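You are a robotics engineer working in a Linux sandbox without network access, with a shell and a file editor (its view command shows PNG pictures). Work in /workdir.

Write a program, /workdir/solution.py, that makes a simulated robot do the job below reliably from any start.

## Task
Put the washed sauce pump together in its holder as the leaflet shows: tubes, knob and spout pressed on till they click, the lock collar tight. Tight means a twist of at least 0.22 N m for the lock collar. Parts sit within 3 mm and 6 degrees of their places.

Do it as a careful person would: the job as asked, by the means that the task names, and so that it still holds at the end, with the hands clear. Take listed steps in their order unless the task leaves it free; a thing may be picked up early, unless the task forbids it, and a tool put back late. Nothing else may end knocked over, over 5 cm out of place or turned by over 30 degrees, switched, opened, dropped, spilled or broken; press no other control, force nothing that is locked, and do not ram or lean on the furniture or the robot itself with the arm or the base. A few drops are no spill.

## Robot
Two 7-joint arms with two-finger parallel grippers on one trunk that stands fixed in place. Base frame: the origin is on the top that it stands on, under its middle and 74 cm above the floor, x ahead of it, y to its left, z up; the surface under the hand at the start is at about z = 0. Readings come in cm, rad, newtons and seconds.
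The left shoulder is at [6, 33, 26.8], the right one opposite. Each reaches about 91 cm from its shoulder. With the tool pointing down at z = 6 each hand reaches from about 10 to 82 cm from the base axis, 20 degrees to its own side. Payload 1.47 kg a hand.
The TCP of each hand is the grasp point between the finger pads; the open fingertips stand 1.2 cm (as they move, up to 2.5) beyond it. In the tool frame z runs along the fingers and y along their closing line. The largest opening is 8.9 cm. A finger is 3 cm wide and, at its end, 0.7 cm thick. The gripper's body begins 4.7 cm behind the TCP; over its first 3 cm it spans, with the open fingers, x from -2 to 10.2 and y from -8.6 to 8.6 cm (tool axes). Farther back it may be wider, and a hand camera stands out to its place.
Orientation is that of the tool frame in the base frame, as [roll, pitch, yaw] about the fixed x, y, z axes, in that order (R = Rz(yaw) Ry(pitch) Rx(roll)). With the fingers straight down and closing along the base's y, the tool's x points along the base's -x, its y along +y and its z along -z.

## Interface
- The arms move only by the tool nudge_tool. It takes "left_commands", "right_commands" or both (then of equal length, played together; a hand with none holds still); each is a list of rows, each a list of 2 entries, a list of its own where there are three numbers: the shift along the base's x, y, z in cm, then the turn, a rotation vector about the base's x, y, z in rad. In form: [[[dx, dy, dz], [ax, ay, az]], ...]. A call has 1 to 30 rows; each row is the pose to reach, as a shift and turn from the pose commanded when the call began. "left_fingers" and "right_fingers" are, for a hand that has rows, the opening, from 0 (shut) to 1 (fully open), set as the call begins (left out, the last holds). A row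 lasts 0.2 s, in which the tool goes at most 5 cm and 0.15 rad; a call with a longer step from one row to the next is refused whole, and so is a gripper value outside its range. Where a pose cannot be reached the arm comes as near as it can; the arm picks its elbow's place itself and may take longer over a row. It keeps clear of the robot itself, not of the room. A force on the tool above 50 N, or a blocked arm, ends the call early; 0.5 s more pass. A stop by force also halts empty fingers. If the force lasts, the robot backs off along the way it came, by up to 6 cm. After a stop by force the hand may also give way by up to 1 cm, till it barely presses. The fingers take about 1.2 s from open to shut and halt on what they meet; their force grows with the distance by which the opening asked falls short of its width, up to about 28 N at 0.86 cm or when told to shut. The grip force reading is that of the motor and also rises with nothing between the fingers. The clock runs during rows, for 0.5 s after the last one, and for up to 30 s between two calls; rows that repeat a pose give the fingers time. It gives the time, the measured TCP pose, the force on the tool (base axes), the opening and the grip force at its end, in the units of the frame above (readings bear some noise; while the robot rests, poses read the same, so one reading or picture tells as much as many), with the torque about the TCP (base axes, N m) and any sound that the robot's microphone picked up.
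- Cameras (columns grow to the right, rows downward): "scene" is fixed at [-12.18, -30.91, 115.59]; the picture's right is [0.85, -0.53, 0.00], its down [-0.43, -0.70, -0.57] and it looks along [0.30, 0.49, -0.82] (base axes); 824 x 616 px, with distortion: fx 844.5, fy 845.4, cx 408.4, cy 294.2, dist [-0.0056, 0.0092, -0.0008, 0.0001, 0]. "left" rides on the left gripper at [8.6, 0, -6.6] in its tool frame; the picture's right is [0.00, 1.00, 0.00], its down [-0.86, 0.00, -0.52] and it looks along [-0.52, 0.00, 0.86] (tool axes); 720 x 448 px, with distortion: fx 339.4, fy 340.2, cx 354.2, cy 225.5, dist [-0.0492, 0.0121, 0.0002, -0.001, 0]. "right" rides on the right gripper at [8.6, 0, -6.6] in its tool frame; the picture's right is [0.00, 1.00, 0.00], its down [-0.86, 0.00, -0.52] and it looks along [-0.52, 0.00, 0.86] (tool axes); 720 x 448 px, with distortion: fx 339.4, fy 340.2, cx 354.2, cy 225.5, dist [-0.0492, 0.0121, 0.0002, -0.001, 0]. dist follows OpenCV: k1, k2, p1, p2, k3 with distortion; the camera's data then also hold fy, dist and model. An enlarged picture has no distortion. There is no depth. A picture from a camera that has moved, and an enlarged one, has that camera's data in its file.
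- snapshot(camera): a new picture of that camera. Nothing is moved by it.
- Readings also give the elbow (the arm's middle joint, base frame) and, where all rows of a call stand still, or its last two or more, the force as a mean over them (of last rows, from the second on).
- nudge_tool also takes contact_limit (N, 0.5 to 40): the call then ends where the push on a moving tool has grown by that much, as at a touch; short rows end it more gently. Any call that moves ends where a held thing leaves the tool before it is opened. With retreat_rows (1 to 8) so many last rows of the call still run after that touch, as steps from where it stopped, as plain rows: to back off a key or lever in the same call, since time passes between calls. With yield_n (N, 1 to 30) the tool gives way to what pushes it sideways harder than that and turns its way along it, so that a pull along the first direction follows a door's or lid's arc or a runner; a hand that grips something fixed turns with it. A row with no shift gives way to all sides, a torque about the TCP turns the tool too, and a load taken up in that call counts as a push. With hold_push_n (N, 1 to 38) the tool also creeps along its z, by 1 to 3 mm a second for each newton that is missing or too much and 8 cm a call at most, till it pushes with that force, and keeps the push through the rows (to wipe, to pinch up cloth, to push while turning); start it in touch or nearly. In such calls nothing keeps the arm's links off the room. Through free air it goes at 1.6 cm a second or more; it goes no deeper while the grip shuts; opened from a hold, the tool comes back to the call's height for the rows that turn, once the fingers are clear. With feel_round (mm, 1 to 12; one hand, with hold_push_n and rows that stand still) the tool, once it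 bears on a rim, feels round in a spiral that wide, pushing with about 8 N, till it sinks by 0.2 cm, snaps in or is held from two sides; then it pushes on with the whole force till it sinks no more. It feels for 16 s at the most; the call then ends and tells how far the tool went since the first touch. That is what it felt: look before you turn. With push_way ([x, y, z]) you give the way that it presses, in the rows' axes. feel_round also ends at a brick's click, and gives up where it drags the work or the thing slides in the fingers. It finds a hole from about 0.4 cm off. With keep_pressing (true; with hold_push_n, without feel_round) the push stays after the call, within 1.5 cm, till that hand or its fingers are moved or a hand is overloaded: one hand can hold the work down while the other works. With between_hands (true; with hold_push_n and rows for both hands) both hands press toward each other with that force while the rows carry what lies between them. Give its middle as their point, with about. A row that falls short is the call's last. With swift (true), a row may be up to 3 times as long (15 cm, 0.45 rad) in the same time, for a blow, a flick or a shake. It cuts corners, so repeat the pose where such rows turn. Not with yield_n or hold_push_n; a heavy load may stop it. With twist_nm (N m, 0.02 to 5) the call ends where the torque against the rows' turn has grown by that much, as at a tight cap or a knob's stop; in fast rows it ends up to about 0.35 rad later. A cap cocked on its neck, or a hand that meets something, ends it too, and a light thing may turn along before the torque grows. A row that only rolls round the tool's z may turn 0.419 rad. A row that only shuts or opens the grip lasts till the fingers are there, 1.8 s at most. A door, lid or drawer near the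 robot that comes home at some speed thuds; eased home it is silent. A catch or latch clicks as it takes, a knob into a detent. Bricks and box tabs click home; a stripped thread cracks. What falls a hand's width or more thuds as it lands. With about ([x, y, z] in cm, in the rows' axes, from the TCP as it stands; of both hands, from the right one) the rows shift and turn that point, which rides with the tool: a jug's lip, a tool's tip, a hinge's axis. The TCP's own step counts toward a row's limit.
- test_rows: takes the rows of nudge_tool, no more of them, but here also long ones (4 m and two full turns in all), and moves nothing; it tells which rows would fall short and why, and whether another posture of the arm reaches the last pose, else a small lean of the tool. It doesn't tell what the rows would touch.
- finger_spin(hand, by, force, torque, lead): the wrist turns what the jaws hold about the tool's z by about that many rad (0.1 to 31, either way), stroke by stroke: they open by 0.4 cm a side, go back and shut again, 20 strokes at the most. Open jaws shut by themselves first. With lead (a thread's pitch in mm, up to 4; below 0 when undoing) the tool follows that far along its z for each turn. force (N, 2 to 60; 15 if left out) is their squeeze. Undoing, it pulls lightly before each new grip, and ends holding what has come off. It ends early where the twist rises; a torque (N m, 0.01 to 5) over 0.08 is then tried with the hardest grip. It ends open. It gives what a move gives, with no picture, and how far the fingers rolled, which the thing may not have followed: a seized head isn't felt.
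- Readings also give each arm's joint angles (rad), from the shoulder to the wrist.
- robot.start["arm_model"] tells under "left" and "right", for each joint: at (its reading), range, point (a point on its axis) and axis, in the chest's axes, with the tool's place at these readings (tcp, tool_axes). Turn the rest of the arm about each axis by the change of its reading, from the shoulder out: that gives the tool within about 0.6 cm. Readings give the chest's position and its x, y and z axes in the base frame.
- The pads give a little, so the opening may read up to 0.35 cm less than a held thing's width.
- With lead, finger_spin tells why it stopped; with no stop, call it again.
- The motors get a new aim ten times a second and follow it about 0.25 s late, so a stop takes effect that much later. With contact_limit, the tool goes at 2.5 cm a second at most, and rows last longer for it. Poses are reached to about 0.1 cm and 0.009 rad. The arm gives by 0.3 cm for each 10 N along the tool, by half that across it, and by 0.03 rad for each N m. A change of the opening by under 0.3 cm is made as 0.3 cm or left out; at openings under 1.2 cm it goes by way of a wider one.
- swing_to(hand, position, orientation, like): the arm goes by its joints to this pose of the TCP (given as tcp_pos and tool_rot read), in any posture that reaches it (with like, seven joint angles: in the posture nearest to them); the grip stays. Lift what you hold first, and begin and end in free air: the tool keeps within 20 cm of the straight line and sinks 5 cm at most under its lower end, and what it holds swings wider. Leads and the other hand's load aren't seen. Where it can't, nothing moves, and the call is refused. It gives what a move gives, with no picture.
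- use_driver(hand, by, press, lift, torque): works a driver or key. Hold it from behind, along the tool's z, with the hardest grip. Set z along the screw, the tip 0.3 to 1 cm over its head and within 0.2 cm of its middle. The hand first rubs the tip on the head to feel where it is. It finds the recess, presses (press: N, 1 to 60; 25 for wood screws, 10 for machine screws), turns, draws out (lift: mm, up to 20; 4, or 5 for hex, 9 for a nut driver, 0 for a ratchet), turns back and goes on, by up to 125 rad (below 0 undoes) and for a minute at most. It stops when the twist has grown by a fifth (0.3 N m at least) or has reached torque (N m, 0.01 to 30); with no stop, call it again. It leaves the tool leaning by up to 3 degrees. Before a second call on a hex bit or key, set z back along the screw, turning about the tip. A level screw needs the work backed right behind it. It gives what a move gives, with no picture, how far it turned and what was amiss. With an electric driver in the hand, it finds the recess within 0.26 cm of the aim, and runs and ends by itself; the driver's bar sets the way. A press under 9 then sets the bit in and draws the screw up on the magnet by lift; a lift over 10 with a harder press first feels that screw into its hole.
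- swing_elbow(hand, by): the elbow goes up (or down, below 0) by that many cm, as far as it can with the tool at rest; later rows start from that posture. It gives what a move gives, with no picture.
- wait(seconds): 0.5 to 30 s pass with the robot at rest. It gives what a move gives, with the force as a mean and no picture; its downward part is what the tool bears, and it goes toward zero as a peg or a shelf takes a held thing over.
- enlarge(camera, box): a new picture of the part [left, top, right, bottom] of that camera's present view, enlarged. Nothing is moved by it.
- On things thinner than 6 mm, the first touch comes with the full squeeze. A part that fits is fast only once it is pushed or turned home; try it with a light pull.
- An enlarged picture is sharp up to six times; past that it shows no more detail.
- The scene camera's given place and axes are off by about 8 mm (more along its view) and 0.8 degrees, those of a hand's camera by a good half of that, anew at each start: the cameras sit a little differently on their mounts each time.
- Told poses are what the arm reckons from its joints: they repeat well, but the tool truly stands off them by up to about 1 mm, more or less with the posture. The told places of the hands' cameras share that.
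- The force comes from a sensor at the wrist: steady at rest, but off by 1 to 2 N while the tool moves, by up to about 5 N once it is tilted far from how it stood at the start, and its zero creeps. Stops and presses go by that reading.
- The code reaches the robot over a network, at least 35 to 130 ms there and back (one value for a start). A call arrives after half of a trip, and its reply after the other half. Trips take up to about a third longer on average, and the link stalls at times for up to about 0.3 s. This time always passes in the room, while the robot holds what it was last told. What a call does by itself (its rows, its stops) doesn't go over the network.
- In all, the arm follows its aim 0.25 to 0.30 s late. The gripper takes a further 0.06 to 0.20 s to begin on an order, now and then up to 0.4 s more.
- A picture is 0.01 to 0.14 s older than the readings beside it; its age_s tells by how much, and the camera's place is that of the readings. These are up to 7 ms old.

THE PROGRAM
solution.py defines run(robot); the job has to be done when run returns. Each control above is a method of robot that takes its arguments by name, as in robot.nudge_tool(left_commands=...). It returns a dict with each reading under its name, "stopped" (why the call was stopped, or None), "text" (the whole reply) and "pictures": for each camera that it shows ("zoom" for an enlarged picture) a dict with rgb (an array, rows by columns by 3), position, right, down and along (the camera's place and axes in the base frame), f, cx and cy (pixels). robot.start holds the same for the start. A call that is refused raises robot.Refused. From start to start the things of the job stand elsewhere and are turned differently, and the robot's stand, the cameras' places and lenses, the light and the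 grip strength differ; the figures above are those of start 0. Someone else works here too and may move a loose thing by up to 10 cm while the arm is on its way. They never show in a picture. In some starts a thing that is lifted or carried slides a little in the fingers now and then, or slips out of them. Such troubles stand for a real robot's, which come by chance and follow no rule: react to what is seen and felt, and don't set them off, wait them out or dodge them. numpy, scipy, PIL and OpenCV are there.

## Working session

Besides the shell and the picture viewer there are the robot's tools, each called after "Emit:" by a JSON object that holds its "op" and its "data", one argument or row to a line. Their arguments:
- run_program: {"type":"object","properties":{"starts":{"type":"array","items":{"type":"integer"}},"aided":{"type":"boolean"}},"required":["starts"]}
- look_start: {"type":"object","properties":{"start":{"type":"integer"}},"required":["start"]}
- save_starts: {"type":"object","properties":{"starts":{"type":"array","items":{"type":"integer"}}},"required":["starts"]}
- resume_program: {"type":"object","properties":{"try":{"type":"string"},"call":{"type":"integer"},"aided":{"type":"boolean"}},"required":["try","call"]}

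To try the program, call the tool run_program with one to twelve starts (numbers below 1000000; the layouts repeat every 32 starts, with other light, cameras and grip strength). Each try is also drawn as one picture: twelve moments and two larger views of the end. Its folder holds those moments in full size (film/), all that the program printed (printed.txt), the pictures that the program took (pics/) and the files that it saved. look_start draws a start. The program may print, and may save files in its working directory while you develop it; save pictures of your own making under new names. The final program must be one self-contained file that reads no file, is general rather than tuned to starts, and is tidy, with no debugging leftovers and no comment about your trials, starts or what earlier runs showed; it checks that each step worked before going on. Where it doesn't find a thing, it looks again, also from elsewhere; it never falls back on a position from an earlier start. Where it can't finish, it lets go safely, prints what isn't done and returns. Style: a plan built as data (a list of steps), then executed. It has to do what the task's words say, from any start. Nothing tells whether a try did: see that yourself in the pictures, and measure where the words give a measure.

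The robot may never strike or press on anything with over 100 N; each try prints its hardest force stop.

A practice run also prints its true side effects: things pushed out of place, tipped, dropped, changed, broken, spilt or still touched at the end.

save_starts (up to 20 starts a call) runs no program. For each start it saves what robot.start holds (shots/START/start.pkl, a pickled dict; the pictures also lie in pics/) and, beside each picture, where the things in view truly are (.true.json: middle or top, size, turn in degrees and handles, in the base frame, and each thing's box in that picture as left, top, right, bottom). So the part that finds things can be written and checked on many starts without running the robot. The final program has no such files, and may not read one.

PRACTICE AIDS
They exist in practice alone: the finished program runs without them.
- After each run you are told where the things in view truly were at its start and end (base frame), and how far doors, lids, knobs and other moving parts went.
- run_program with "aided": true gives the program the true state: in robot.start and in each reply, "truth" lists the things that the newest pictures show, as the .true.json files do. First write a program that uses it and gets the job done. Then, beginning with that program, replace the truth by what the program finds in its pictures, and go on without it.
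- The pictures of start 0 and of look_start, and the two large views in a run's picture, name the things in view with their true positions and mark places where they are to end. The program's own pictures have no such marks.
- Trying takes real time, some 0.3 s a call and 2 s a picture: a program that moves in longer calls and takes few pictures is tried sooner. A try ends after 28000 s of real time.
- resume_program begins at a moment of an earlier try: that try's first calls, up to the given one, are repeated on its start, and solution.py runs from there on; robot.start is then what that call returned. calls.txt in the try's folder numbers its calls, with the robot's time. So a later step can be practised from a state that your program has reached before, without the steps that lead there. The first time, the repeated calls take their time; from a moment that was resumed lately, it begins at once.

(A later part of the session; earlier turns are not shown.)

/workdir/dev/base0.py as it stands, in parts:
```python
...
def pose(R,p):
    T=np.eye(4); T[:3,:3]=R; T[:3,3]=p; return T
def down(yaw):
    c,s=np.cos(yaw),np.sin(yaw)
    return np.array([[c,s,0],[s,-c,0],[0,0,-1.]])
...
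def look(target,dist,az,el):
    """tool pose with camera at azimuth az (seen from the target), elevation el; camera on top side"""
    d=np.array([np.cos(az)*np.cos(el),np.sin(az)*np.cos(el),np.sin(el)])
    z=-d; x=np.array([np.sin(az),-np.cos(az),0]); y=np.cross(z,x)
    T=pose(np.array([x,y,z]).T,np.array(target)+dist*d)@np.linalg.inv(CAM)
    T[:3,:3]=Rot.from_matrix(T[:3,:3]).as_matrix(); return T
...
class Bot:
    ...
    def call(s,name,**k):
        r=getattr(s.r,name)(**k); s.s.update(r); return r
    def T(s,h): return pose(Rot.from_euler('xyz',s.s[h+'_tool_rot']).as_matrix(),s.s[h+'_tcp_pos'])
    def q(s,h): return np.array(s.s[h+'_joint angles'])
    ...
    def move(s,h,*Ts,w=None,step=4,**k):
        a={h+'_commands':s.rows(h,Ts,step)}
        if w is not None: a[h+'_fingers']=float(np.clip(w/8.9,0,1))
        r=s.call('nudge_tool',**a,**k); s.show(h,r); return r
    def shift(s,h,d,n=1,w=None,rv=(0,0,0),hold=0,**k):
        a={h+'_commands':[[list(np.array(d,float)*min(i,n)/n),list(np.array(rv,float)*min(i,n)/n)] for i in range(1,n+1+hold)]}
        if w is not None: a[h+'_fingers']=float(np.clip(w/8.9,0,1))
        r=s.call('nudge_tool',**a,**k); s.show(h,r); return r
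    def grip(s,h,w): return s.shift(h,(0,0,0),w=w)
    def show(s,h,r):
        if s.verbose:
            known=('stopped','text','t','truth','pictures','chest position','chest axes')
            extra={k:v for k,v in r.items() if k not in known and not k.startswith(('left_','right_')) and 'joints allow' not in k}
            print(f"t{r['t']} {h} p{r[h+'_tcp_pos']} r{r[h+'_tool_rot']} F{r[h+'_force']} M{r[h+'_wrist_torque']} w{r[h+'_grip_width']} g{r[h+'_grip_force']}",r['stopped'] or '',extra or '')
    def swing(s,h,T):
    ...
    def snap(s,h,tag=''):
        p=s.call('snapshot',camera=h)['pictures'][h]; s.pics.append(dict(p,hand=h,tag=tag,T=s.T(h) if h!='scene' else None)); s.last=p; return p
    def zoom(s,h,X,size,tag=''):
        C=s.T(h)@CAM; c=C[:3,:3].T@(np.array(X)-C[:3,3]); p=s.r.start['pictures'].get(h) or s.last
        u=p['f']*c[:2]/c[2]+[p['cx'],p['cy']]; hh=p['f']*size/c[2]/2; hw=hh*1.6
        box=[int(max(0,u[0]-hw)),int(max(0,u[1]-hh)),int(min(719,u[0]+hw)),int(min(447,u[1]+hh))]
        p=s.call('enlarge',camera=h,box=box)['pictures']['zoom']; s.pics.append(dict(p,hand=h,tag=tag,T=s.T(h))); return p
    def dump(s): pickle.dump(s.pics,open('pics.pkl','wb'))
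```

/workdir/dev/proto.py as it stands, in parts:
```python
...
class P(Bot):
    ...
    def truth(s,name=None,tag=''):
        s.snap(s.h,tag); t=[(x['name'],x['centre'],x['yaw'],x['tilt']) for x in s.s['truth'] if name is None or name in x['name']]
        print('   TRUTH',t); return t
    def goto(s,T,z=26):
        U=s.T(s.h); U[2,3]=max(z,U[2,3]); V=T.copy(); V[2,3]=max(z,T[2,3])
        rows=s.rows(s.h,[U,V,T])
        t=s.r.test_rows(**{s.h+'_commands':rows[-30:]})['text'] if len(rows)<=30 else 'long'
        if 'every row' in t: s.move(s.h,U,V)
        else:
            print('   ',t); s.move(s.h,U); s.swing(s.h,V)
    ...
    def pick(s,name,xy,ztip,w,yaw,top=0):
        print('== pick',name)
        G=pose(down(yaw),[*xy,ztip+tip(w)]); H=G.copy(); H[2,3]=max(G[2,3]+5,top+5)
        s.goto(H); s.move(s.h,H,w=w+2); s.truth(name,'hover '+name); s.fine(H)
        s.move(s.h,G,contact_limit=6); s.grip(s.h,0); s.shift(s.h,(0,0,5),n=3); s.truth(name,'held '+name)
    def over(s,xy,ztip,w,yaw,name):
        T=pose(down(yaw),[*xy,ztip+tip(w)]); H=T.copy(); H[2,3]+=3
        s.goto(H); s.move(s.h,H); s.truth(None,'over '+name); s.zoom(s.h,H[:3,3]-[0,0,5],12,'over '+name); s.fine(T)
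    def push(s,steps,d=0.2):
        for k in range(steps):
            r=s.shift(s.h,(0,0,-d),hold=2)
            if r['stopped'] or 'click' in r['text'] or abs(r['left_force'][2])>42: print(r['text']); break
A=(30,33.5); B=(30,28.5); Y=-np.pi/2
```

```bash
cd /workdir; R=$(ls -d runs/* | tail -1); echo $R; cut -c1-210 $R/printed.txt | grep -v '^right_\|^chest\|joints allow\|^left_' | head -110
```

```text
runs/007_start0
t3.0 right p[35.01, -24.98, 32.02] r[3.142, 0.0, 3.14] F[0.0, -0.2, 0.3] M[0.02, 0.0, 0.01] w8.88 g0.1  
== pick ball
t4.6 left p[42.59, 39.8, 25.99] r[3.141, 0.0, -3.141] F[0.1, 0.2, -0.1] M[-0.04, 0.01, 0.0] w8.88 g0.1  
t6.1 left p[42.59, 39.8, 7.78] r[-3.14, 0.0, 3.14] F[0.2, 0.2, -0.6] M[-0.04, 0.02, 0.0] w3.32 g0.1  
   TRUTH [('valve ball', [22.4, 33.7, 0.7], 94.0, 0), ('valve ball', [42.6, 39.8, 0.7], 24.0, 0)]
t7.0 left p[42.57, 39.8, 7.78] r[-3.14, 0.002, 3.14] F[-0.1, -0.1, -0.2] M[0.02, -0.01, 0.0] w3.32 g0.1  
t7.8 left p[42.64, 39.88, 7.68] r[-3.14, 0.002, 3.14] F[0.0, 0.0, -0.2] M[0.0, -0.01, -0.01] w3.32 g0.0  
t10.3 left p[42.6, 39.76, 2.73] r[3.138, -0.005, 3.14] F[0.2, 0.1, -0.1] M[-0.01, 0.03, 0.0] w3.32 g0.2  
t11.7 left p[42.59, 39.75, 2.74] r[3.138, -0.005, -3.138] F[0.0, 0.1, -0.1] M[-0.02, 0.0, 0.0] w1.28 g28.1  
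t12.9 left p[42.62, 39.65, 7.8] r[3.138, -0.005, -3.138] F[0.3, 0.0, -0.4] M[0.0, 0.04, -0.01] w1.28 g28.1  
   TRUTH [('valve ball', [22.4, 33.7, 0.7], 94.0, 0), ('valve ball', [42.7, 39.7, 5.7], 23.0, 5)]
    left hand would fall short: row 19, 20, 21, 22, 23 (row 19: joint 2, 7 at its end (1 is at the shoulder); short by 2.9 cm and 0.0 rad; another posture of the arm reaches the last pose)
t14.6 left p[42.58, 39.73, 26.0] r[3.138, -0.005, -3.138] F[0.5, 0.3, -0.1] M[-0.04, 0.07, 0.0] w1.28 g28.1  
t20.4 left p[30.02, 33.51, 25.99] r[3.14, 0.002, -1.573] F[0.1, 0.3, 0.2] M[-0.04, 0.0, 0.0] w1.28 g27.8  
t22.1 left p[29.96, 33.42, 9.79] r[-3.138, -0.002, -1.571] F[-0.2, -0.4, -0.5] M[0.05, -0.03, 0.01] w1.28 g28.1  
   TRUTH [('valve ball', [22.4, 33.7, 0.7], 94.0, 0), ('valve ball', [29.9, 33.5, 7.7], 113.0, 5), ('return spring', [45.6, 34.1, 2.3], 35.0, 0), ('plunger', [33.8, 58.1, 5.8], 161.0, 0), ('pump cover', [28.1, 
t23.1 left p[30.04, 33.58, 6.83] r[3.14, 0.002, -1.571] F[0.1, 0.0, 0.1] M[-0.01, 0.02, 0.0] w1.28 g28.1  
t23.8 left p[29.92, 33.45, 6.72] r[3.138, 0.002, -1.571] F[0.2, 0.0, -0.3] M[0.01, 0.02, 0.0] w1.28 g28.3  
t24.8 left p[29.92, 33.45, 6.71] r[3.138, 0.002, -1.571] F[0.1, -0.1, -0.3] M[0.01, 0.02, 0.0] w2.44 g0.1  
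t25.8 left p[29.96, 33.52, 11.85] r[3.141, 0.002, -1.571] F[0.3, -0.1, 0.0] M[0.01, 0.02, 0.0] w2.44 g0.0  
   TRUTH [('valve ball', [22.4, 33.7, 0.7], 94.0, 0), ('valve ball', [29.9, 33.5, 3.3], 113.0, 1)]
== pick ball
t29.9 left p[22.46, 33.66, 25.88] r[3.14, -0.007, 0.003] F[0.1, 0.0, 0.0] M[0.01, 0.0, 0.0] w2.44 g0.1  
t32.8 left p[22.28, 33.64, 7.77] r[3.138, 0.0, 0.003] F[0.4, 0.1, -0.2] M[-0.01, 0.05, 0.0] w3.32 g0.1  
   TRUTH [('valve ball', [22.4, 33.7, 0.7], 94.0, 0), ('valve ball', [29.9, 33.5, 3.3], 113.0, 1)]
t33.6 left p[22.46, 33.75, 7.73] r[3.141, 0.002, -0.005] F[0.2, -0.2, -0.4] M[0.02, 0.02, 0.0] w3.32 g0.0  
t34.4 left p[22.45, 33.73, 7.72] r[-3.133, -0.003, 0.003] F[0.2, 0.0, -0.4] M[0.0, 0.02, 0.0] w3.32 g0.0  
t35.8 left p[22.51, 33.69, 5.78] r[-3.14, 0.003, -0.002] F[-0.3, -0.3, 0.1] M[0.03, -0.05, 0.0] w3.32 g0.1  {'left hand out of reach, approached as far as the arm can': 'row 1 (row 1: joint 2, 4 at its end (1 i
t37.2 left p[22.51, 33.74, 5.78] r[-3.138, 0.003, -0.003] F[0.0, 0.3, -0.2] M[-0.05, -0.01, 0.0] w0.0 g20.5  
t38.4 left p[22.47, 33.65, 10.84] r[-3.136, 0.002, -0.004] F[0.2, 0.2, -0.4] M[-0.03, 0.02, 0.0] w0.0 g21.1  
   TRUTH [('valve ball', [22.4, 33.7, 0.7], 94.0, 0), ('valve ball', [29.9, 33.5, 3.3], 113.0, 1)]
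t42.5 left p[30.07, 28.61, 25.94] r[3.132, 0.002, -1.569] F[0.0, 0.4, -0.1] M[-0.06, -0.01, 0.0] w0.0 g20.4  
t44.0 left p[29.98, 28.44, 9.78] r[-3.14, 0.001, -1.571] F[0.3, 0.3, -0.2] M[-0.04, 0.03, 0.0] w0.0 g21.1  
   TRUTH [('valve ball', [22.4, 33.7, 0.7], 94.0, 0), ('valve ball', [29.9, 33.5, 3.3], 113.0, 1), ('return spring', [45.6, 34.1, 2.3], 35.0, 0), ('plunger', [33.8, 58.1, 5.8], 161.0, 0), ('pump cover', [28.1, 
t45.0 left p[29.93, 28.55, 6.83] r[-3.14, 0.0, -1.567] F[0.1, 0.1, 0.1] M[-0.01, 0.02, 0.0] w0.0 g21.3  
t45.8 left p[30.06, 28.48, 6.72] r[-3.138, 0.0, -1.569] F[0.0, 0.1, -0.2] M[-0.01, -0.01, -0.01] w0.0 g21.1  
t46.9 left p[30.06, 28.49, 6.72] r[-3.138, 0.0, -1.569] F[0.0, 0.2, -0.1] M[-0.02, -0.01, 0.0] w2.39 g0.0  
t47.9 left p[30.02, 28.45, 11.78] r[-3.136, 0.0, -1.569] F[-0.2, 0.2, 0.0] M[-0.01, -0.03, -0.01] w2.39 g0.0  
   TRUTH [('valve ball', [22.4, 33.7, 0.7], 94.0, 0), ('valve ball', [29.9, 33.5, 3.3], 113.0, 1)]
== pick tube
t52.0 left p[44.57, 47.47, 25.96] r[3.14, 0.0, 3.136] F[0.2, -0.2, -0.4] M[0.01, 0.03, -0.01] w2.39 g0.1  
t53.2 left p[44.51, 47.56, 17.83] r[3.138, 0.004, -3.137] F[0.1, 0.3, -0.2] M[-0.04, 0.0, -0.01] w3.59 g0.1  
   TRUTH [('outlet tube', [44.5, 47.5, 6.8], -90.0, 0)]
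t54.1 left p[44.45, 47.45, 17.82] r[-3.138, 0.0, 3.138] F[0.0, 0.2, 0.2] M[-0.03, -0.01, 0.0] w3.59 g0.1  
t54.9 left p[44.48, 47.52, 17.73] r[-3.14, -0.005, -3.14] F[-0.1, -0.2, -0.5] M[0.03, -0.01, -0.01] w3.59 g0.0  
t57.9 left p[44.52, 47.47, 11.5] r[3.136, 0.0, -3.14] F[0.0, 0.4, -0.1] M[-0.06, -0.01, 0.0] w3.59 g0.0  
t59.3 left p[44.52, 47.47, 11.5] r[3.136, 0.0, -3.14] F[0.0, 0.3, -0.1] M[-0.08, 0.0, -0.01] w1.6 g27.7  
t60.5 left p[44.55, 47.44, 16.57] r[3.136, 0.0, -3.142] F[0.2, 0.4, -0.9] M[-0.05, 0.02, -0.02] w1.6 g28.2  
   TRUTH [('outlet tube', [44.5, 47.5, 11.9], -90.0, 0)]
t64.4 left p[29.96, 28.57, 25.94] r[-3.14, 0.0, -1.566] F[0.2, 0.2, -0.8] M[-0.02, 0.02, -0.01] w1.6 g27.7  
t65.5 left p[29.94, 28.45, 18.09] r[-3.14, 0.0, -1.574] F[0.0, 0.0, -0.7] M[0.0, 0.0, -0.01] w1.6 g27.6  
   TRUTH [('valve ball', [22.4, 33.7, 0.7], 94.0, 0), ('valve ball', [29.9, 33.5, 3.3], 113.0, 1), ('return spring', [45.6, 34.1, 2.3], 35.0, 0), ('plunger', [33.8, 58.1, 5.8], 161.0, 0), ('pump cover', [28.1, 
t66.5 left p[30.11, 28.59, 15.14] r[-3.14, -0.002, -1.574] F[-0.5, 0.6, -0.5] M[-0.09, -0.07, 0.0] w1.6 g27.9  
t67.2 left p[29.97, 28.51, 15.09] r[3.136, 0.004, -1.566] F[0.6, 0.5, -1.2] M[-0.08, 0.09, 0.0] w1.6 g27.7  
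t69.5 left p[29.98, 28.46, 13.44] r[3.136, 0.004, -1.566] F[0.2, 0.7, 0.5] M[-0.04, -0.02, 0.0] w1.6 g28.0 stopped in row 8 (left hand): the force on the tool changed by as much as was asked; the commanded pose
   TRUTH [('outlet tube', [30.0, 28.5, 8.7], 0.0, 0)]
t70.8 left p[30.02, 28.46, 13.44] r[3.134, 0.002, -1.564] F[-0.7, 0.6, 4.9] M[-0.06, 0.06, 0.0] w1.6 g28.1  
t71.9 left p[30.05, 28.49, 13.42] r[3.136, 0.0, -1.564] F[-0.8, 0.1, 9.5] M[-0.09, 0.12, 0.0] w1.6 g27.5  
t73.1 left p[30.09, 28.46, 13.42] r[3.138, 0.002, -1.564] F[-1.2, 0.9, 14.1] M[-0.01, 0.17, 0.0] w1.6 g28.0  
t74.3 left p[30.14, 28.44, 13.41] r[3.136, 0.004, -1.562] F[-2.0, 1.4, 16.7] M[0.04, 0.21, -0.01] w1.6 g28.0  
t75.5 left p[30.18, 28.48, 13.38] r[3.136, 0.0, -1.562] F[-2.8, 1.1, 23.3] M[0.01, 0.31, -0.01] w1.6 g27.8  
t76.6 left p[30.24, 28.44, 13.31] r[3.135, 0.0, -1.562] F[-3.5, 0.9, 24.6] M[-0.03, 0.39, 0.0] w1.6 g28.2  
t77.8 left p[30.22, 28.4, 13.1] r[3.135, 0.0, -1.569] F[-4.6, 0.7, 26.1] M[0.0, 0.51, 0.0] w1.6 g27.3  
t79.0 left p[30.2, 28.41, 13.1] r[3.136, 0.0, -1.569] F[-4.3, 0.6, 28.2] M[-0.02, 0.48, 0.0] w1.6 g27.5  
t80.2 left p[30.1, 28.46, 13.0] r[3.14, 0.0, -1.567] F[-9.6, 2.8, 33.1] M[0.02, 0.34, 0.05] w1.6 g28.1  {'heard': 'snap'}
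t81.4 left p[30.13, 28.45, 13.0] r[3.14, 0.0, -1.567] F[-12.1, 3.1, 40.0] M[0.05, 0.39, 0.05] w1.6 g27.7  
t82.5 left p[30.14, 28.44, 12.99] r[3.14, 0.0, -1.567] F[-12.9, 3.8, 43.0] M[0.07, 0.43, 0.03] w1.6 g27.5  
t: 82.5
   TRUTH [('outlet tube', [30.1, 28.5, 8.6], 0.0, 0)]
t83.8 left p[30.13, 28.45, 12.99] r[3.14, 0.0, -1.567] F[-8.4, 2.7, 32.5] M[0.01, 0.33, 0.03] w1.6 g27.6  
t85.0 left p[30.12, 28.44, 12.99] r[3.142, 0.002, -1.569] F[-5.6, 3.3, 20.2] M[-0.04, 0.17, 0.03] w1.6 g27.2  
t87.0 left p[30.07, 28.45, 12.99] r[3.142, 0.002, -1.569] F[0.0, 0.1, 0.0] M[-0.02, -0.01, 0.0] w3.99 g0.0  
t88.0 left p[29.9, 28.49, 19.25] r[-3.14, 0.0, -1.569] F[-0.2, 0.2, -0.1] M[-0.04, -0.05, 0.0] w3.99 g0.1  
   TRUTH [('outlet tube', [30.1, 28.5, 8.6], 0.0, 0)]
t91.5 left p[18.61, 57.79, 25.94] r[3.138, 0.178, -1.148] F[0.2, 0.1, -0.2] M[-0.01, 0.02, 0.0] w3.99 g0.0  
t93.8 left p[18.54, 58.01, 9.33] r[-3.14, 0.174, -1.147] F[0.3, 0.0, 0.2] M[-0.01, 0.03, 0.01] w6.01 g0.0  
   TRUTH [('pump barrel', [18.1, 58.8, 2.1], 114.0, 87)]
t96.9 left p[18.47, 57.84, 3.26] r[-3.14, 0.174, -1.147] F[0.0, 0.0, 0.3] M[-0.01, -0.02, 0.0] w6.01 g0.1  
t98.5 left p[18.45, 57.84, 3.27] r[-3.14, 0.174, -1.147] F[-0.4, -0.2, 0.8] M[-0.05, -0.02, -0.01] w3.57 g27.6  
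t99.6 left p[18.48, 57.83, 9.34] r[-3.14, 0.174, -1.147] F[0.3, 0.1, -1.6] M[-0.04, 0.02, 0.0] w3.57 g27.4  
   TRUTH [('pump barrel', [18.1, 58.8, 8.2], 113.0, 87)]
[[ 0.111 -0.866  0.487 39.424]
 [-0.193 -0.5   -0.844 12.997]
 [ 0.975  0.    -0.223  6.321]
 [ 0.     0.     0.     1.   ]]
```

```bash
cd /workdir; tail -3 runs/007_start0/calls.txt; grep "stopped in" runs/007_start0/printed.txt | cut -c100-; sed -i "s/if r\['stopped'\] or 'click' in r\['text'\] or abs(r\['left_force'\]\[2\])>42: print(r\['text'\]); break/if r['stopped'] or r.get('heard') or abs(r['left_force'][2])>42: break/; s/if name is None or name in x\['name'\]\]/if (name or tag.split()[-1]) in x['name']]/; s/s.fine(H)/pass/" dev/proto.py
cat > dev/e3.py <<'EOF'
def run(robot):
    b=P(robot); h='left'
    Pp=pose(Rot.from_matrix(np.array([[0.111,-0.866,0.487],[-0.193,-0.5,-0.844],[0.975,0,-0.223]])).as_matrix(),[39.424,12.997,6.321])
    b.goto(Pp,30); H=Pp.copy(); H[2,3]+=2; b.move(h,H); b.truth('barrel','stand'); print(b.q(h))
    b.shift(h,(0,0,-3),n=10,contact_limit=3); b.grip(h,6); b.shift(h,-5*Pp[:3,2]+[0,0,2],n=2); t=b.truth('barrel','stood')
    b.pick('barrel',t[0][1][:2],8.0,3.6,Y,9.9)
    b.over(A,4.1+0.3+8.0,3.6,Y,'barrel')
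    b.shift(h,(0,0,-2.5),n=10,contact_limit=5); b.truth('barrel')
    r=b.shift(h,(0,0,0),hold=12,hold_push_n=38); b.truth('barrel')
    if not r.get('heard'): b.push(8)
    b.shift(h,(0,0,0.5),hold=2); b.grip(h,6); b.shift(h,(0,0,7),n=2); b.truth('barrel')
    b.pick('spring',(45.6,34.1),3.5,2.5,np.pi,4.5)
    b.over(A,12.5+0.3+3.5,2.5,Y,'spring'); b.shift(h,(0,0,-3.6),n=8,contact_limit=5); b.grip(h,3.5); b.shift(h,(0,0,7),n=2); b.truth('spring','seated')
    b.pick('plunger',(33.8,58.1),0.8+7.5,1.0,np.pi,10.8)
    b.over(A,12.5+0.3+7.5,1.0,Y,'plunger'); b.shift(h,(0,0,-6),n=10,contact_limit=3); b.truth('plunger'); b.grip(h,3); b.shift(h,(0,0,7),n=2); b.truth('plunger','seated')
    b.zoom(h,(*A,14),10,'seated')
    b.dump()
EOF
cat dev/base0.py dev/proto.py dev/e3.py > solution.py
```

```text
84 98.5 s nudge_tool
85 99.6 s nudge_tool
86 99.7 s snapshot
6 g28.0 stopped in row 8 (left hand): the force on the tool changed by as much as was asked; the commanded pose now lies on the row's line, as far along as the tool got {'stopped in row 8 (left hand)': "the force on the tool changed by as much as was asked; the commanded pose now lies on the row's line, as far along as the tool got"}
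```

Emit:
{"op": "resume_program", "data": {
  "try": "007_start0",
  "call": 85,
  "aided": true
}}

```text
start 0: the program ran to its end; ended at 178 s after 71 calls; force stops 2, the hardest at 58 N; side effects: none; picture: runs/008_start0/film.png
truly, at the start (base frame, cm): valve ball middle [22.4, 33.7, 0.7], turned 94.0 degrees; valve ball middle [42.6, 39.8, 0.7], turned 24.0 degrees; return spring middle [45.6, 34.1, 2.3], turned 35.0 degrees; plunger middle [33.8, 58.1, 5.8], turned 161.0 degrees; pump cover middle [28.1, 3.6, 0.4], turned -93.0 degrees; portion ring middle [9.1, 11.2, 0.6], turned 72.0 degrees; portion ring middle [22.5, 17.2, 0.6], turned -104.0 degrees; outlet tube middle [44.5, 47.5, 6.8], turned -90.0 degrees; lock collar middle [43.2, 18.9, 0.9], turned -96.0 degrees; red knob middle [28.8, 15.5, 1.5], turned -171.0 degrees; swivel spout middle [45.6, 3.6, 1.6], turned 8.0 degrees; brass rinse nozzle middle [40.0, -11.5, 1.8], turned -90.0 degrees; grey wash jet middle [35.0, -11.5, 1.8], turned -90.0 degrees; grey wash jet middle [45.0, -11.5, 1.8], turned -90.0 degrees; brass rinse nozzle middle [30.0, -11.5, 1.8], turned -90.0 degrees; valve foot middle [30.0, 31.5, 2.3], turned -90.0 degrees
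truly, at the end (base frame, cm): valve ball middle [22.4, 33.7, 0.7], turned 94.0 degrees; plunger middle [30.0, 33.5, 13.6], turned -109.0 degrees; pump cover middle [28.1, 3.6, 0.4], turned -93.0 degrees; portion ring middle [9.1, 11.2, 0.6], turned 72.0 degrees; portion ring middle [22.5, 17.2, 0.6], turned -104.0 degrees; pump barrel middle [30.0, 33.6, 7.6], turned 158.0 degrees; outlet tube middle [29.9, 28.5, 8.6], turned 0.0 degrees; lock collar middle [43.2, 18.9, 0.9], turned -96.0 degrees; red knob middle [28.8, 15.5, 1.5], turned -171.0 degrees; swivel spout middle [45.6, 3.6, 1.6], turned 8.0 degrees; valve foot middle [29.9, 31.5, 2.3], turned -90.0 degrees; blue drive jet middle [35.0, -16.5, 1.8], turned -90.0 degrees; grey wash jet middle [40.0, -16.5, 1.8], turned -90.0 degrees; grey wash jet middle [30.0, -16.5, 1.8], turned -90.0 degrees; brass rinse nozzle middle [45.0, -16.5, 1.8], turned -90.0 degrees; brass rinse nozzle middle [25.0, -16.5, 1.8], turned -90.0 degrees
0.0] w3.04 g0.1  {'hardest press of base, trunk or arm so far': '58 N', 'stops so far': '3, the hardest at 58 N'}
t165.8 left p[33.82, 58.14, 10.78] r[3.14, -0.002, -3.141] F[0.5, 0.3, 0.0] M[-0.08, 0.08, 0.0] w1.01 g28.0  {'hardest press of base, trunk or arm so far': '58 N', 'stops so far': '3, the hardest at 58 N'}
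t167.0 left p[33.83, 58.2, 15.85] r[3.14, -0.002, -3.141] F[0.4, 0.1, -1.0] M[-0.02, 0.05, 0.0] w1.01 g28.4  {'hardest press of base, trunk or arm so far': '58 N', 'stops so far': '3, the hardest at 58 N'}
   TRUTH [('plunger', [33.8, 58.2, 10.9], 161.0, 0)]
t170.9 left p[29.98, 33.5, 25.87] r[-3.141, 0.002, -1.571] F[0.7, 0.4, -0.9] M[-0.06, 0.11, 0.0] w1.01 g27.4  {'hardest press of base, trunk or arm so far': '58 N', 'stops so far': '3, the hardest at 58 N'}
t171.7 left p[29.98, 33.5, 25.87] r[3.141, 0.0, -1.574] F[0.7, 0.4, -0.6] M[-0.06, 0.1, 0.0] w1.01 g27.4  {'hardest press of base, trunk or arm so far': '58 N', 'stops so far': '3, the hardest at 58 N'}
   TRUTH [('plunger', [30.0, 33.5, 20.9], -109.0, 0)]
t172.6 left p[30.03, 33.51, 22.75] r[3.141, 0.0, -1.574] F[0.3, 0.2, -0.5] M[-0.04, 0.05, 0.0] w1.01 g28.2  {'hardest press of base, trunk or arm so far': '58 N', 'stops so far': '3, the hardest at 58 N'}
t173.4 left p[30.0, 33.51, 22.73] r[3.142, 0.0, -1.566] F[0.3, 0.0, -0.4] M[-0.01, 0.03, 0.0] w1.01 g28.1  {'hardest press of base, trunk or arm so far': '58 N', 'stops so far': '3, the hardest at 58 N'}
t176.0 left p[30.02, 33.51, 18.58] r[3.142, 0.0, -1.566] F[0.2, 0.1, 0.9] M[-0.01, 0.04, 0.0] w1.01 g27.8 stopped in row 9 (left hand): the force on the tool changed by as much as was asked; the commanded pose now lies on the row's line, as far along as the tool got {'hardest press of base, trunk or arm so far': '58 N', 'stops so far': '3, the hardest at 58 N', 'stopped in row 9 (left hand)': "the force on the tool changed by as much as was asked; the commanded pose now lies on the row's line, as far along as the tool got"}
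   TRUTH [('plunger', [30.0, 33.5, 13.6], -109.0, 0)]
t177.2 left p[30.02, 33.51, 18.58] r[3.142, 0.0, -1.566] F[0.2, 0.1, 0.4] M[-0.01, 0.03, 0.0] w2.96 g0.1  {'hardest press of base, trunk or arm so far': '58 N', 'stops so far': '3, the hardest at 58 N'}
t178.3 left p[29.96, 33.48, 25.62] r[-3.138, -0.002, -1.565] F[0.4, 0.4, 0.3] M[-0.07, 0.05, 0.0] w2.96 g0.0  {'hardest press of base, trunk or arm so far': '58 N', 'stops so far': '3, the hardest at 58 N'}
   TRUTH [('plunger', [30.0, 33.5, 13.6], -109.0, 0)]
```

```bash
cd /workdir; R=$(ls -d runs/* | tail -1); echo $R; cut -c1-260 $R/printed.txt | head -42; tail -3 $R/calls.txt
```

```text
runs/008_start0
t104.3 left p[39.53, 13.03, 29.92] r[3.133, -1.346, -1.044] F[0.7, -0.2, -1.9] M[-0.05, 0.0, -0.08] w3.57 g28.1  
t106.1 left p[39.13, 12.02, 13.11] r[3.033, -1.276, -0.951] F[1.1, 3.4, -3.0] M[-0.14, 0.02, -0.2] w3.57 g27.6 stopped in row 6 (left hand): the force on the tool passed its limit at 58 N (the readings are from after the stop); the commanded pose is now the me
   TRUTH [('pump barrel', [39.7, 10.9, 12.1], 114.0, 5)]
[ 1.737 -1.22  -2.051  3.014 -0.55  -0.527 -1.23 ]
t107.7 left p[38.99, 11.44, 13.27] r[3.086, -1.295, -1.014] F[0.4, 0.2, -1.2] M[0.02, 0.04, -0.09] w3.57 g27.6 stopped in row 5 (left hand): the arm was blocked (hand on something outside); the commanded pose is now the measured one {'the left wrist leant on s
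t108.9 left p[39.06, 11.53, 13.18] r[3.072, -1.288, -1.0] F[0.3, -0.2, -0.1] M[0.0, 0.01, -0.05] w6.01 g0.1  {'the left wrist leant on something, up to 12 N': '', 'hardest press of base, trunk or arm so far': '58 N', 'stops so far': '2, the hardest at 58 N'}
t109.9 left p[36.55, 15.7, 16.21] r[3.075, -1.287, -1.002] F[0.3, -0.3, 0.0] M[0.01, 0.01, -0.03] w6.01 g0.1  {'hardest press of base, trunk or arm so far': '58 N', 'stops so far': '2, the hardest at 58 N'}
   TRUTH [('pump barrel', [42.9, 11.8, 5.0], 157.0, 0)]
== pick barrel
t113.5 left p[42.95, 11.84, 26.04] r[3.14, -0.003, -1.566] F[0.0, -0.2, -0.1] M[0.01, 0.01, 0.0] w6.01 g0.0  {'hardest press of base, trunk or arm so far': '58 N', 'stops so far': '2, the hardest at 58 N'}
t114.9 left p[42.83, 11.79, 15.43] r[-3.142, -0.004, -1.572] F[0.0, 0.0, 0.1] M[-0.01, 0.0, 0.0] w5.61 g0.1  {'hardest press of base, trunk or arm so far': '58 N', 'stops so far': '2, the hardest at 58 N'}
   TRUTH [('pump barrel', [42.9, 11.8, 5.0], 157.0, 0)]
t117.5 left p[42.93, 11.79, 10.41] r[-3.137, 0.002, -1.573] F[0.0, 0.0, -0.1] M[-0.01, 0.0, 0.0] w5.61 g0.1  {'hardest press of base, trunk or arm so far': '58 N', 'stops so far': '2, the hardest at 58 N'}
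t119.4 left p[42.96, 11.79, 10.43] r[-3.137, 0.002, -1.573] F[-0.2, 0.0, 0.2] M[0.01, -0.01, 0.0] w3.57 g27.5  {'hardest press of base, trunk or arm so far': '58 N', 'stops so far': '2, the hardest at 58 N'}
t120.6 left p[42.92, 11.88, 15.47] r[-3.137, 0.002, -1.573] F[0.4, -0.1, -1.4] M[0.01, 0.06, -0.01] w3.57 g27.0  {'hardest press of base, trunk or arm so far': '58 N', 'stops so far': '2, the hardest at 58 N'}
   TRUTH [('pump barrel', [42.9, 11.9, 10.0], 157.0, 1)]
t123.3 left p[29.99, 33.42, 25.94] r[-3.138, 0.004, -1.571] F[0.2, 0.1, -1.6] M[-0.04, 0.02, -0.01] w3.57 g27.7  {'hardest press of base, trunk or arm so far': '58 N', 'stops so far': '2, the hardest at 58 N'}
t124.5 left p[30.05, 33.51, 17.82] r[3.138, -0.005, -1.571] F[0.1, 0.3, -1.0] M[-0.04, 0.01, -0.01] w3.57 g27.9  {'hardest press of base, trunk or arm so far': '58 N', 'stops so far': '2, the hardest at 58 N'}
   TRUTH [('pump barrel', [30.0, 33.5, 12.4], 157.0, 1)]
t125.4 left p[29.97, 33.49, 14.88] r[-3.14, 0.002, -1.571] F[0.3, 0.7, -1.3] M[-0.11, 0.05, 0.0] w3.57 g27.2  {'hardest press of base, trunk or arm so far': '58 N', 'stops so far': '2, the hardest at 58 N'}
t126.2 left p[29.96, 33.5, 14.78] r[3.141, 0.003, -1.571] F[0.2, 0.3, -1.5] M[-0.05, 0.04, 0.0] w3.57 g27.4  {'hardest press of base, trunk or arm so far': '58 N', 'stops so far': '2, the hardest at 58 N'}
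t127.8 left p[29.99, 33.52, 14.07] r[3.141, 0.003, -1.571] F[0.1, 0.5, 0.5] M[-0.05, 0.06, -0.01] w3.57 g27.2 stopped in row 5 (left hand): the force on the tool changed by as much as was asked; the commanded pose now lies on the row's line, as far along as th
   TRUTH [('pump barrel', [30.0, 33.5, 8.6], 157.0, 1)]
t129.5 left p[30.05, 33.51, 12.96] r[3.13, -0.002, -1.569] F[-0.7, 0.4, 1.2] M[-0.01, 0.04, 0.01] w3.57 g27.0 stopped in row 6 (left hand): the force on the tool passed its limit at 50 N (the readings are from after the stop); the commanded pose is now the mea
   TRUTH [('pump barrel', [30.0, 33.5, 7.6], 158.0, 1)]
t130.8 left p[30.07, 33.52, 13.26] r[3.129, 0.002, -1.569] F[0.4, -0.1, -7.2] M[0.09, 0.05, -0.01] w3.57 g27.3  {'hardest press of base, trunk or arm so far': '58 N', 'stops so far': '3, the hardest at 58 N'}
t132.6 left p[30.06, 33.51, 13.25] r[3.129, 0.002, -1.569] F[0.0, 0.3, -0.3] M[-0.05, -0.01, 0.0] w6.01 g0.0  {'hardest press of base, trunk or arm so far': '58 N', 'stops so far': '3, the hardest at 58 N'}
t133.8 left p[30.14, 33.53, 20.48] r[3.13, -0.005, -1.567] F[0.4, 0.2, -0.4] M[-0.04, 0.06, 0.0] w6.01 g0.1  {'hardest press of base, trunk or arm so far': '58 N', 'stops so far': '3, the hardest at 58 N'}
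   TRUTH [('pump barrel', [30.0, 33.6, 7.6], 158.0, 1)]
== pick spring
t137.6 left p[45.61, 34.11, 25.99] r[-3.139, 0.004, 3.136] F[0.1, 0.6, 0.0] M[-0.09, 0.02, 0.0] w6.01 g0.0  {'hardest press of base, trunk or arm so far': '58 N', 'stops so far': '3, the hardest at 58 N'}
t139.0 left p[45.54, 34.1, 10.88] r[3.138, -0.005, -3.138] F[0.3, 0.4, -0.4] M[-0.07, 0.04, 0.0] w4.51 g0.1  {'hardest press of base, trunk or arm so far': '58 N', 'stops so far': '3, the hardest at 58 N'}
   TRUTH [('return spring', [45.6, 34.1, 2.3], 35.0, 0)]
t141.6 left p[45.63, 34.05, 6.06] r[3.14, -0.003, -3.138] F[0.1, 0.0, -0.4] M[-0.01, 0.01, 0.01] w4.51 g0.1  {'hardest press of base, trunk or arm so far': '58 N', 'stops so far': '3, the hardest at 58 N'}
t143.0 left p[45.63, 34.06, 6.07] r[3.142, 0.003, 3.14] F[0.0, 0.3, -0.1] M[-0.07, 0.01, -0.01] w2.52 g27.7  {'hardest press of base, trunk or arm so far': '58 N', 'stops so far': '3, the hardest at 58 N'}
t144.2 left p[45.64, 34.09, 11.08] r[3.142, 0.003, 3.14] F[0.3, 0.4, -0.3] M[-0.07, 0.04, -0.01] w2.52 g28.6  {'hardest press of base, trunk or arm so far': '58 N', 'stops so far': '3, the hardest at 58 N'}
   TRUTH [('return spring', [45.6, 34.1, 7.3], 35.0, 0)]
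t148.4 left p[29.97, 33.48, 25.98] r[3.14, -0.002, -1.57] F[-0.1, 0.4, -0.4] M[-0.08, -0.01, 0.0] w2.52 g28.0  {'hardest press of base, trunk or arm so far': '58 N', 'stops so far': '3, the hardest at 58 N'}
t149.4 left p[30.03, 33.53, 21.82] r[-3.142, 0.002, -1.569] F[0.2, 0.2, -0.1] M[-0.04, 0.02, 0.0] w2.52 g27.7  {'hardest press of base, trunk or arm so far': '58 N', 'stops so far': '3, the hardest at 58 N'}
   TRUTH [('return spring', [30.0, 33.5, 18.0], 126.0, 0)]
t150.3 left p[30.02, 33.45, 18.75] r[-3.142, 0.002, -1.571] F[0.4, 0.4, -0.1] M[-0.06, 0.05, 0.01] w2.52 g27.7  {'hardest press of base, trunk or arm so far': '58 N', 'stops so far': '3, the hardest at 58 N'}
t151.1 left p[29.97, 33.52, 18.75] r[-3.142, 0.002, -1.571] F[0.5, 0.0, -0.1] M[-0.03, 0.07, -0.01] w2.52 g27.8  {'hardest press of base, trunk or arm so far': '58 N', 'stops so far': '3, the hardest at 58 N'}
154 178.3 s nudge_tool
155 178.4 s snapshot
156 178.4 s enlarge
```

```bash
cd /workdir; python3 - <<'EOF'
s=open('dev/base0.py').read()
s=s.replace("and 'joints allow' not in k}","and 'joints allow' not in k and 'so far' not in k and 'stopped in' not in k}").replace("r['stopped'] or '',extra","(r['stopped'] or '')[:70],extra")
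open('dev/base0.py','w').write(s)
EOF
cat > dev/e4.py <<'EOF'
def run(robot):
    b=P(robot); h='left'; A=(30.0,33.55)
    ya=np.radians(-93); d=np.array([np.cos(ya),np.sin(ya)])
    b.pick('cover',np.array([28.1,3.6])+1.0*d,0.2,5.6,ya)
    b.over((A[0],A[1]-3),18.6+0.5,5.6,Y,'cover'); b.shift(h,(0,0,-4.2),n=6,contact_limit=4); b.truth('cover','over cover'); b.shift(h,(0,0,-5),n=10,contact_limit=4); b.truth('cover')
    b.grip(h,7); b.shift(h,(0,0,10),n=3); b.truth('cover','seated')
    b.pick('collar',(43.2,18.9),0.6,4.7,np.pi)
    b.over(A,18.6+0.9,4.7,np.pi,'collar'); b.shift(h,(0,0,-8),n=12,contact_limit=4); b.truth('collar')
    b.dump()
    r=b.call('finger_spin',hand=h,by=12,force=15,torque=0.3,lead=2.0); print(r['text']); b.truth('collar')
EOF
cat dev/base0.py dev/proto.py dev/e4.py > solution.py
```

```text
(no output)
```

Emit:
{"op": "resume_program", "data": {
  "try": "008_start0",
  "call": 154,
  "aided": true
}}

```text
start 0: the program ran to its end; ended at 245 s after 41 calls; force stops 1, the hardest at 55 N; side effects: none; picture: runs/009_start0/film.png
truly, at the start (base frame, cm): valve ball middle [22.4, 33.7, 0.7], turned 94.0 degrees; valve ball middle [42.6, 39.8, 0.7], turned 24.0 degrees; return spring middle [45.6, 34.1, 2.3], turned 35.0 degrees; plunger middle [33.8, 58.1, 5.8], turned 161.0 degrees; pump cover middle [28.1, 3.6, 0.4], turned -93.0 degrees; portion ring middle [9.1, 11.2, 0.6], turned 72.0 degrees; portion ring middle [22.5, 17.2, 0.6], turned -104.0 degrees; outlet tube middle [44.5, 47.5, 6.8], turned -90.0 degrees; lock collar middle [43.2, 18.9, 0.9], turned -96.0 degrees; red knob middle [28.8, 15.5, 1.5], turned -171.0 degrees; swivel spout middle [45.6, 3.6, 1.6], turned 8.0 degrees; brass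 rinse nozzle middle [40.0, -11.5, 1.8], turned -90.0 degrees; grey wash jet middle [35.0, -11.5, 1.8], turned -90.0 degrees; grey wash jet middle [45.0, -11.5, 1.8], turned -90.0 degrees; brass rinse nozzle middle [30.0, -11.5, 1.8], turned -90.0 degrees; valve foot middle [30.0, 31.5, 2.3], turned -90.0 degrees
truly, at the end (base frame, cm): valve ball middle [22.4, 33.7, 0.7], turned 94.0 degrees; valve ball middle [30.0, 33.3, 3.3], turned 86.0 degrees; return spring middle [34.9, 39.1, 1.3], turned 47.0 degrees; plunger middle [34.9, 50.0, 1.8], turned 133.0 degrees; pump cover middle [27.0, 28.5, 10.6], turned -2.0 degrees; portion ring middle [9.1, 11.2, 0.6], turned 72.0 degrees; portion ring middle [22.5, 17.2, 0.6], turned -104.0 degrees; pump barrel middle [38.8, 11.8, 5.0], turned 112.0 degrees; outlet tube middle [30.0, 28.4, 8.6], turned 0.0 degrees; lock collar middle [20.3, 27.7, 0.9], turned 80.0 degrees; red knob middle [28.8, 15.5, 1.5], turned -171.0 degrees; swivel spout middle [45.6, 3.6, 1.6], turned 8.0 degrees; valve foot middle [30.0, 31.4, 2.3], turned -90.0 degrees; blue drive jet middle [35.0, -16.5, 1.8], turned -90.0 degrees; sauce pump leaflet middle [61.4, 31.5, 13.3], turned -90.0 degrees; grey wash jet middle [40.0, -16.5, 1.8], turned -90.0 degrees
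[30.0, 30.58, 24.91] r[-3.135, 0.005, -1.566] F[0.6, 0.1, 0.1] M[-0.02, 0.08, 0.0] w7.03 g0.1  
   TRUTH [('pump cover', [30.0, 31.5, 10.7], -89.0, 11)]
== pick collar
t209.9 left p[43.24, 18.86, 25.97] r[3.133, -0.003, -3.14] F[0.5, 0.3, -0.2] M[-0.06, 0.07, 0.0] w7.03 g0.1  
t211.6 left p[43.13, 18.92, 7.92] r[-3.136, 0.003, -3.14] F[0.3, 0.4, 0.1] M[-0.07, 0.03, 0.0] w6.64 g0.0  
   TRUTH [('lock collar', [43.2, 18.9, 0.9], -96.0, 0)]
t214.3 left p[43.21, 18.96, 2.81] r[-3.141, -0.003, -3.14] F[0.2, 0.5, -0.2] M[-0.08, 0.03, 0.0] w6.64 g0.0  
t216.2 left p[43.23, 18.96, 2.84] r[-3.14, -0.002, 3.14] F[0.6, 0.7, 0.0] M[-0.11, 0.05, 0.01] w4.68 g27.2  
t217.4 left p[43.17, 18.94, 7.92] r[-3.142, -0.004, 3.14] F[0.6, 0.5, -0.7] M[-0.07, 0.09, 0.0] w4.68 g27.0  
   TRUTH [('lock collar', [43.1, 18.9, 5.9], -96.0, 0)]
t220.1 left p[30.08, 33.57, 26.0] r[3.136, 0.002, -3.142] F[0.4, 0.6, -0.7] M[-0.08, 0.05, 0.0] w4.68 g27.3  
t220.9 left p[29.94, 33.49, 24.77] r[-3.135, 0.004, -3.142] F[0.8, -0.1, -0.8] M[0.01, 0.12, 0.01] w4.68 g27.2  
   TRUTH [('lock collar', [29.9, 33.5, 22.8], -96.0, 0)]
t221.8 left p[30.02, 33.55, 21.75] r[-3.14, -0.004, -3.142] F[0.5, 0.3, -0.8] M[-0.04, 0.07, 0.0] w4.68 g27.1  
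t222.6 left p[30.0, 33.53, 21.85] r[3.135, 0.002, 3.14] F[0.6, 0.2, -0.5] M[-0.03, 0.08, 0.0] w4.68 g27.5  
t226.6 left p[30.06, 33.53, 14.04] r[3.137, 0.002, 3.14] F[0.5, 0.1, -0.4] M[-0.02, 0.06, 0.01] w4.68 g27.3 stopped in row 12 (left hand): the force on the tool changed by as muc 
   TRUTH [('lock collar', [30.0, 33.6, 12.0], -96.0, 2)]
t: 244.9
left_tcp_pos: [29.79, 33.58, 13.8]
left_tool_rot: [3.14, -0.002, 2.892]
left_force: [0.6, 0.0, 0.3]
left_mean force: [0.5, -0.04, 0.22]
left_wrist_torque: [0.0, 0.07, 0.0]
left_grip_width: 0.0
left_grip_force: 20.9
left_joint angles: [1.115, -1.428, -1.023, 2.834, -1.007, 1.593, -2.538]
left_elbow: [-2.6, 60.7, 33.69]
right_tcp_pos: [35.05, -24.97, 31.96]
right_tool_rot: [3.142, 0.0, 3.14]
right_force: [-0.2, 0.0, -0.1]
right_mean force: [-0.26, -0.02, -0.05]
right_wrist_torque: [-0.01, -0.04, 0.0]
right_grip_width: 8.88
right_grip_force: 0.1
right_joint angles: [0.565, -0.627, -0.215, 2.32, -0.126, 1.44, -2.733]
right_elbow: [-4.4, -40.89, 53.6]
chest position: [-0.01, 0.01, 26.79]
chest axes: [[1.0, 0.0, 0.0], [0.0, 1.0, 0.0], [0.0, 0.0, 1.0]]
heard: thud
stops so far: 2, the hardest at 55 N
fingers rolled: 0.524
strokes: 1
stopped: the grip shut on nothing
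   TRUTH [('lock collar', [20.3, 27.7, 0.9], 80.0, 0)]
```

```bash
cd /workdir; R=$(ls -d runs/* | tail -1); echo $R; cut -c1-200 $R/printed.txt | grep -v '^right_\|^chest' | head -30; tail -4 $R/calls.txt
```

```text
runs/009_start0
== pick cover
t185.8 left p[28.05, 2.62, 25.95] r[3.14, -0.002, -1.63] F[0.4, 0.7, 0.1] M[-0.09, 0.07, 0.0] w3.0 g0.0  
t187.3 left p[28.1, 2.6, 7.4] r[3.136, 0.003, -1.622] F[0.7, 0.1, 0.3] M[-0.02, 0.08, 0.0] w7.6 g0.1  
   TRUTH [('pump cover', [28.1, 3.6, 0.4], -93.0, 0)]
t190.8 left p[28.02, 2.53, 2.33] r[-3.138, -0.002, -1.62] F[0.2, 0.2, 0.2] M[-0.04, 0.02, 0.0] w7.6 g0.0  
t192.7 left p[28.01, 2.55, 2.37] r[-3.136, -0.002, -1.62] F[0.1, 0.3, -0.1] M[-0.05, 0.0, 0.01] w5.61 g27.8  
t193.9 left p[28.0, 2.57, 7.36] r[-3.136, -0.003, -1.62] F[0.7, 0.1, 0.0] M[-0.04, 0.08, -0.01] w5.61 g27.1  
   TRUTH [('pump cover', [28.1, 3.7, 5.4], -93.0, 0)]
t197.4 left p[30.0, 30.57, 25.95] r[3.141, 0.0, -1.573] F[0.5, -0.3, -0.1] M[0.02, 0.06, 0.0] w5.61 g27.1  
t198.1 left p[30.01, 30.53, 24.3] r[3.141, -0.002, -1.573] F[0.4, 0.4, -0.2] M[-0.06, 0.06, 0.0] w5.61 g27.3  
   TRUTH [('pump cover', [30.0, 31.7, 22.4], -90.0, 0)]
t199.1 left p[29.96, 30.51, 21.26] r[3.141, -0.002, -1.573] F[0.1, 0.2, -0.3] M[-0.05, 0.02, 0.0] w5.61 g27.5  
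t199.8 left p[29.98, 30.58, 21.24] r[3.141, -0.002, -1.564] F[0.1, 0.1, -0.5] M[-0.03, 0.01, 0.0] w5.61 g27.0  
t202.1 left p[30.03, 30.52, 17.1] r[-3.138, 0.007, -1.564] F[0.5, 0.2, -0.5] M[-0.04, 0.06, 0.0] w5.61 g27.4  
   TRUTH [('pump cover', [30.0, 31.7, 15.2], -90.0, 0)]
t204.0 left p[29.97, 30.49, 14.88] r[-3.138, 0.005, -1.564] F[0.4, -1.1, -0.7] M[-0.05, 0.02, 0.0] w5.61 g27.8 stopped in row 6 (left hand): the force on the tool changed by as much 
   TRUTH [('pump cover', [30.0, 31.6, 13.0], -90.0, 0)]
t205.2 left p[30.01, 30.57, 14.9] r[-3.138, 0.005, -1.566] F[0.3, -0.1, 0.3] M[0.01, 0.04, 0.0] w7.03 g0.0  
t206.4 left p[30.0, 30.58, 24.91] r[-3.135, 0.005, -1.566] F[0.6, 0.1, 0.1] M[-0.02, 0.08, 0.0] w7.03 g0.1  
   TRUTH [('pump cover', [30.0, 31.5, 10.7], -89.0, 11)]
== pick collar
t209.9 left p[43.24, 18.86, 25.97] r[3.133, -0.003, -3.14] F[0.5, 0.3, -0.2] M[-0.06, 0.07, 0.0] w7.03 g0.1  
t211.6 left p[43.13, 18.92, 7.92] r[-3.136, 0.003, -3.14] F[0.3, 0.4, 0.1] M[-0.07, 0.03, 0.0] w6.64 g0.0  
   TRUTH [('lock collar', [43.2, 18.9, 0.9], -96.0, 0)]
t214.3 left p[43.21, 18.96, 2.81] r[-3.141, -0.003, -3.14] F[0.2, 0.5, -0.2] M[-0.08, 0.03, 0.0] w6.64 g0.0  
t216.2 left p[43.23, 18.96, 2.84] r[-3.14, -0.002, 3.14] F[0.6, 0.7, 0.0] M[-0.11, 0.05, 0.01] w4.68 g27.2  
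t217.4 left p[43.17, 18.94, 7.92] r[-3.142, -0.004, 3.14] F[0.6, 0.5, -0.7] M[-0.07, 0.09, 0.0] w4.68 g27.0  
   TRUTH [('lock collar', [43.1, 18.9, 5.9], -96.0, 0)]
t220.1 left p[30.08, 33.57, 26.0] r[3.136, 0.002, -3.142] F[0.4, 0.6, -0.7] M[-0.08, 0.05, 0.0] w4.68 g27.3  
t220.9 left p[29.94, 33.49, 24.77] r[-3.135, 0.004, -3.142] F[0.8, -0.1, -0.8] M[0.01, 0.12, 0.01] w4.68 g27.2  
192 226.6 s nudge_tool
193 226.7 s snapshot
194 244.9 s finger_spin
195 244.9 s snapshot
```

```bash
cd /workdir; cat > dev/e5.py <<'EOF'
def run(robot):
    b=Bot(robot); b.verbose=False; out=[]
    c=np.array([32,14,30.])
    b.swing('left',pose(down(np.pi),c+[0,0,0]))
    b.swing('right',look(c+[0,0,6],48,-np.pi/2,np.radians(3)))
    def shot(tag,X,size):
        b.call('wait',seconds=0.5); p=b.zoom('right',X,size,tag); b.pics[-1]['L']=b.T('left'); b.pics[-1]['w']=b.s['left_grip_width']; b.pics[-1]['q']=b.q('left')
    shot('side',c+[0,0,7],24); shot('arm',c+[-8,0,10],60)
    b.move('left',pose(down(np.pi/2),c))
    for w in (8.9,4.7,1.3):
        b.grip('left',w); shot('front',c+[0,0,4],16)
    shot('front',c+[0,0,7],24)
    b.swing('right',look((0,0,12),48,np.radians(-35),np.radians(25))); shot('mast',(0,0,12),34)
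    b.swing('left',look((0,0,12),36,np.radians(75),np.radians(25))); b.call('wait',seconds=0.5); b.snap('left','mast')
    b.dump()
EOF
cat dev/base0.py dev/e5.py > solution.py
```

```text
(no output)
```

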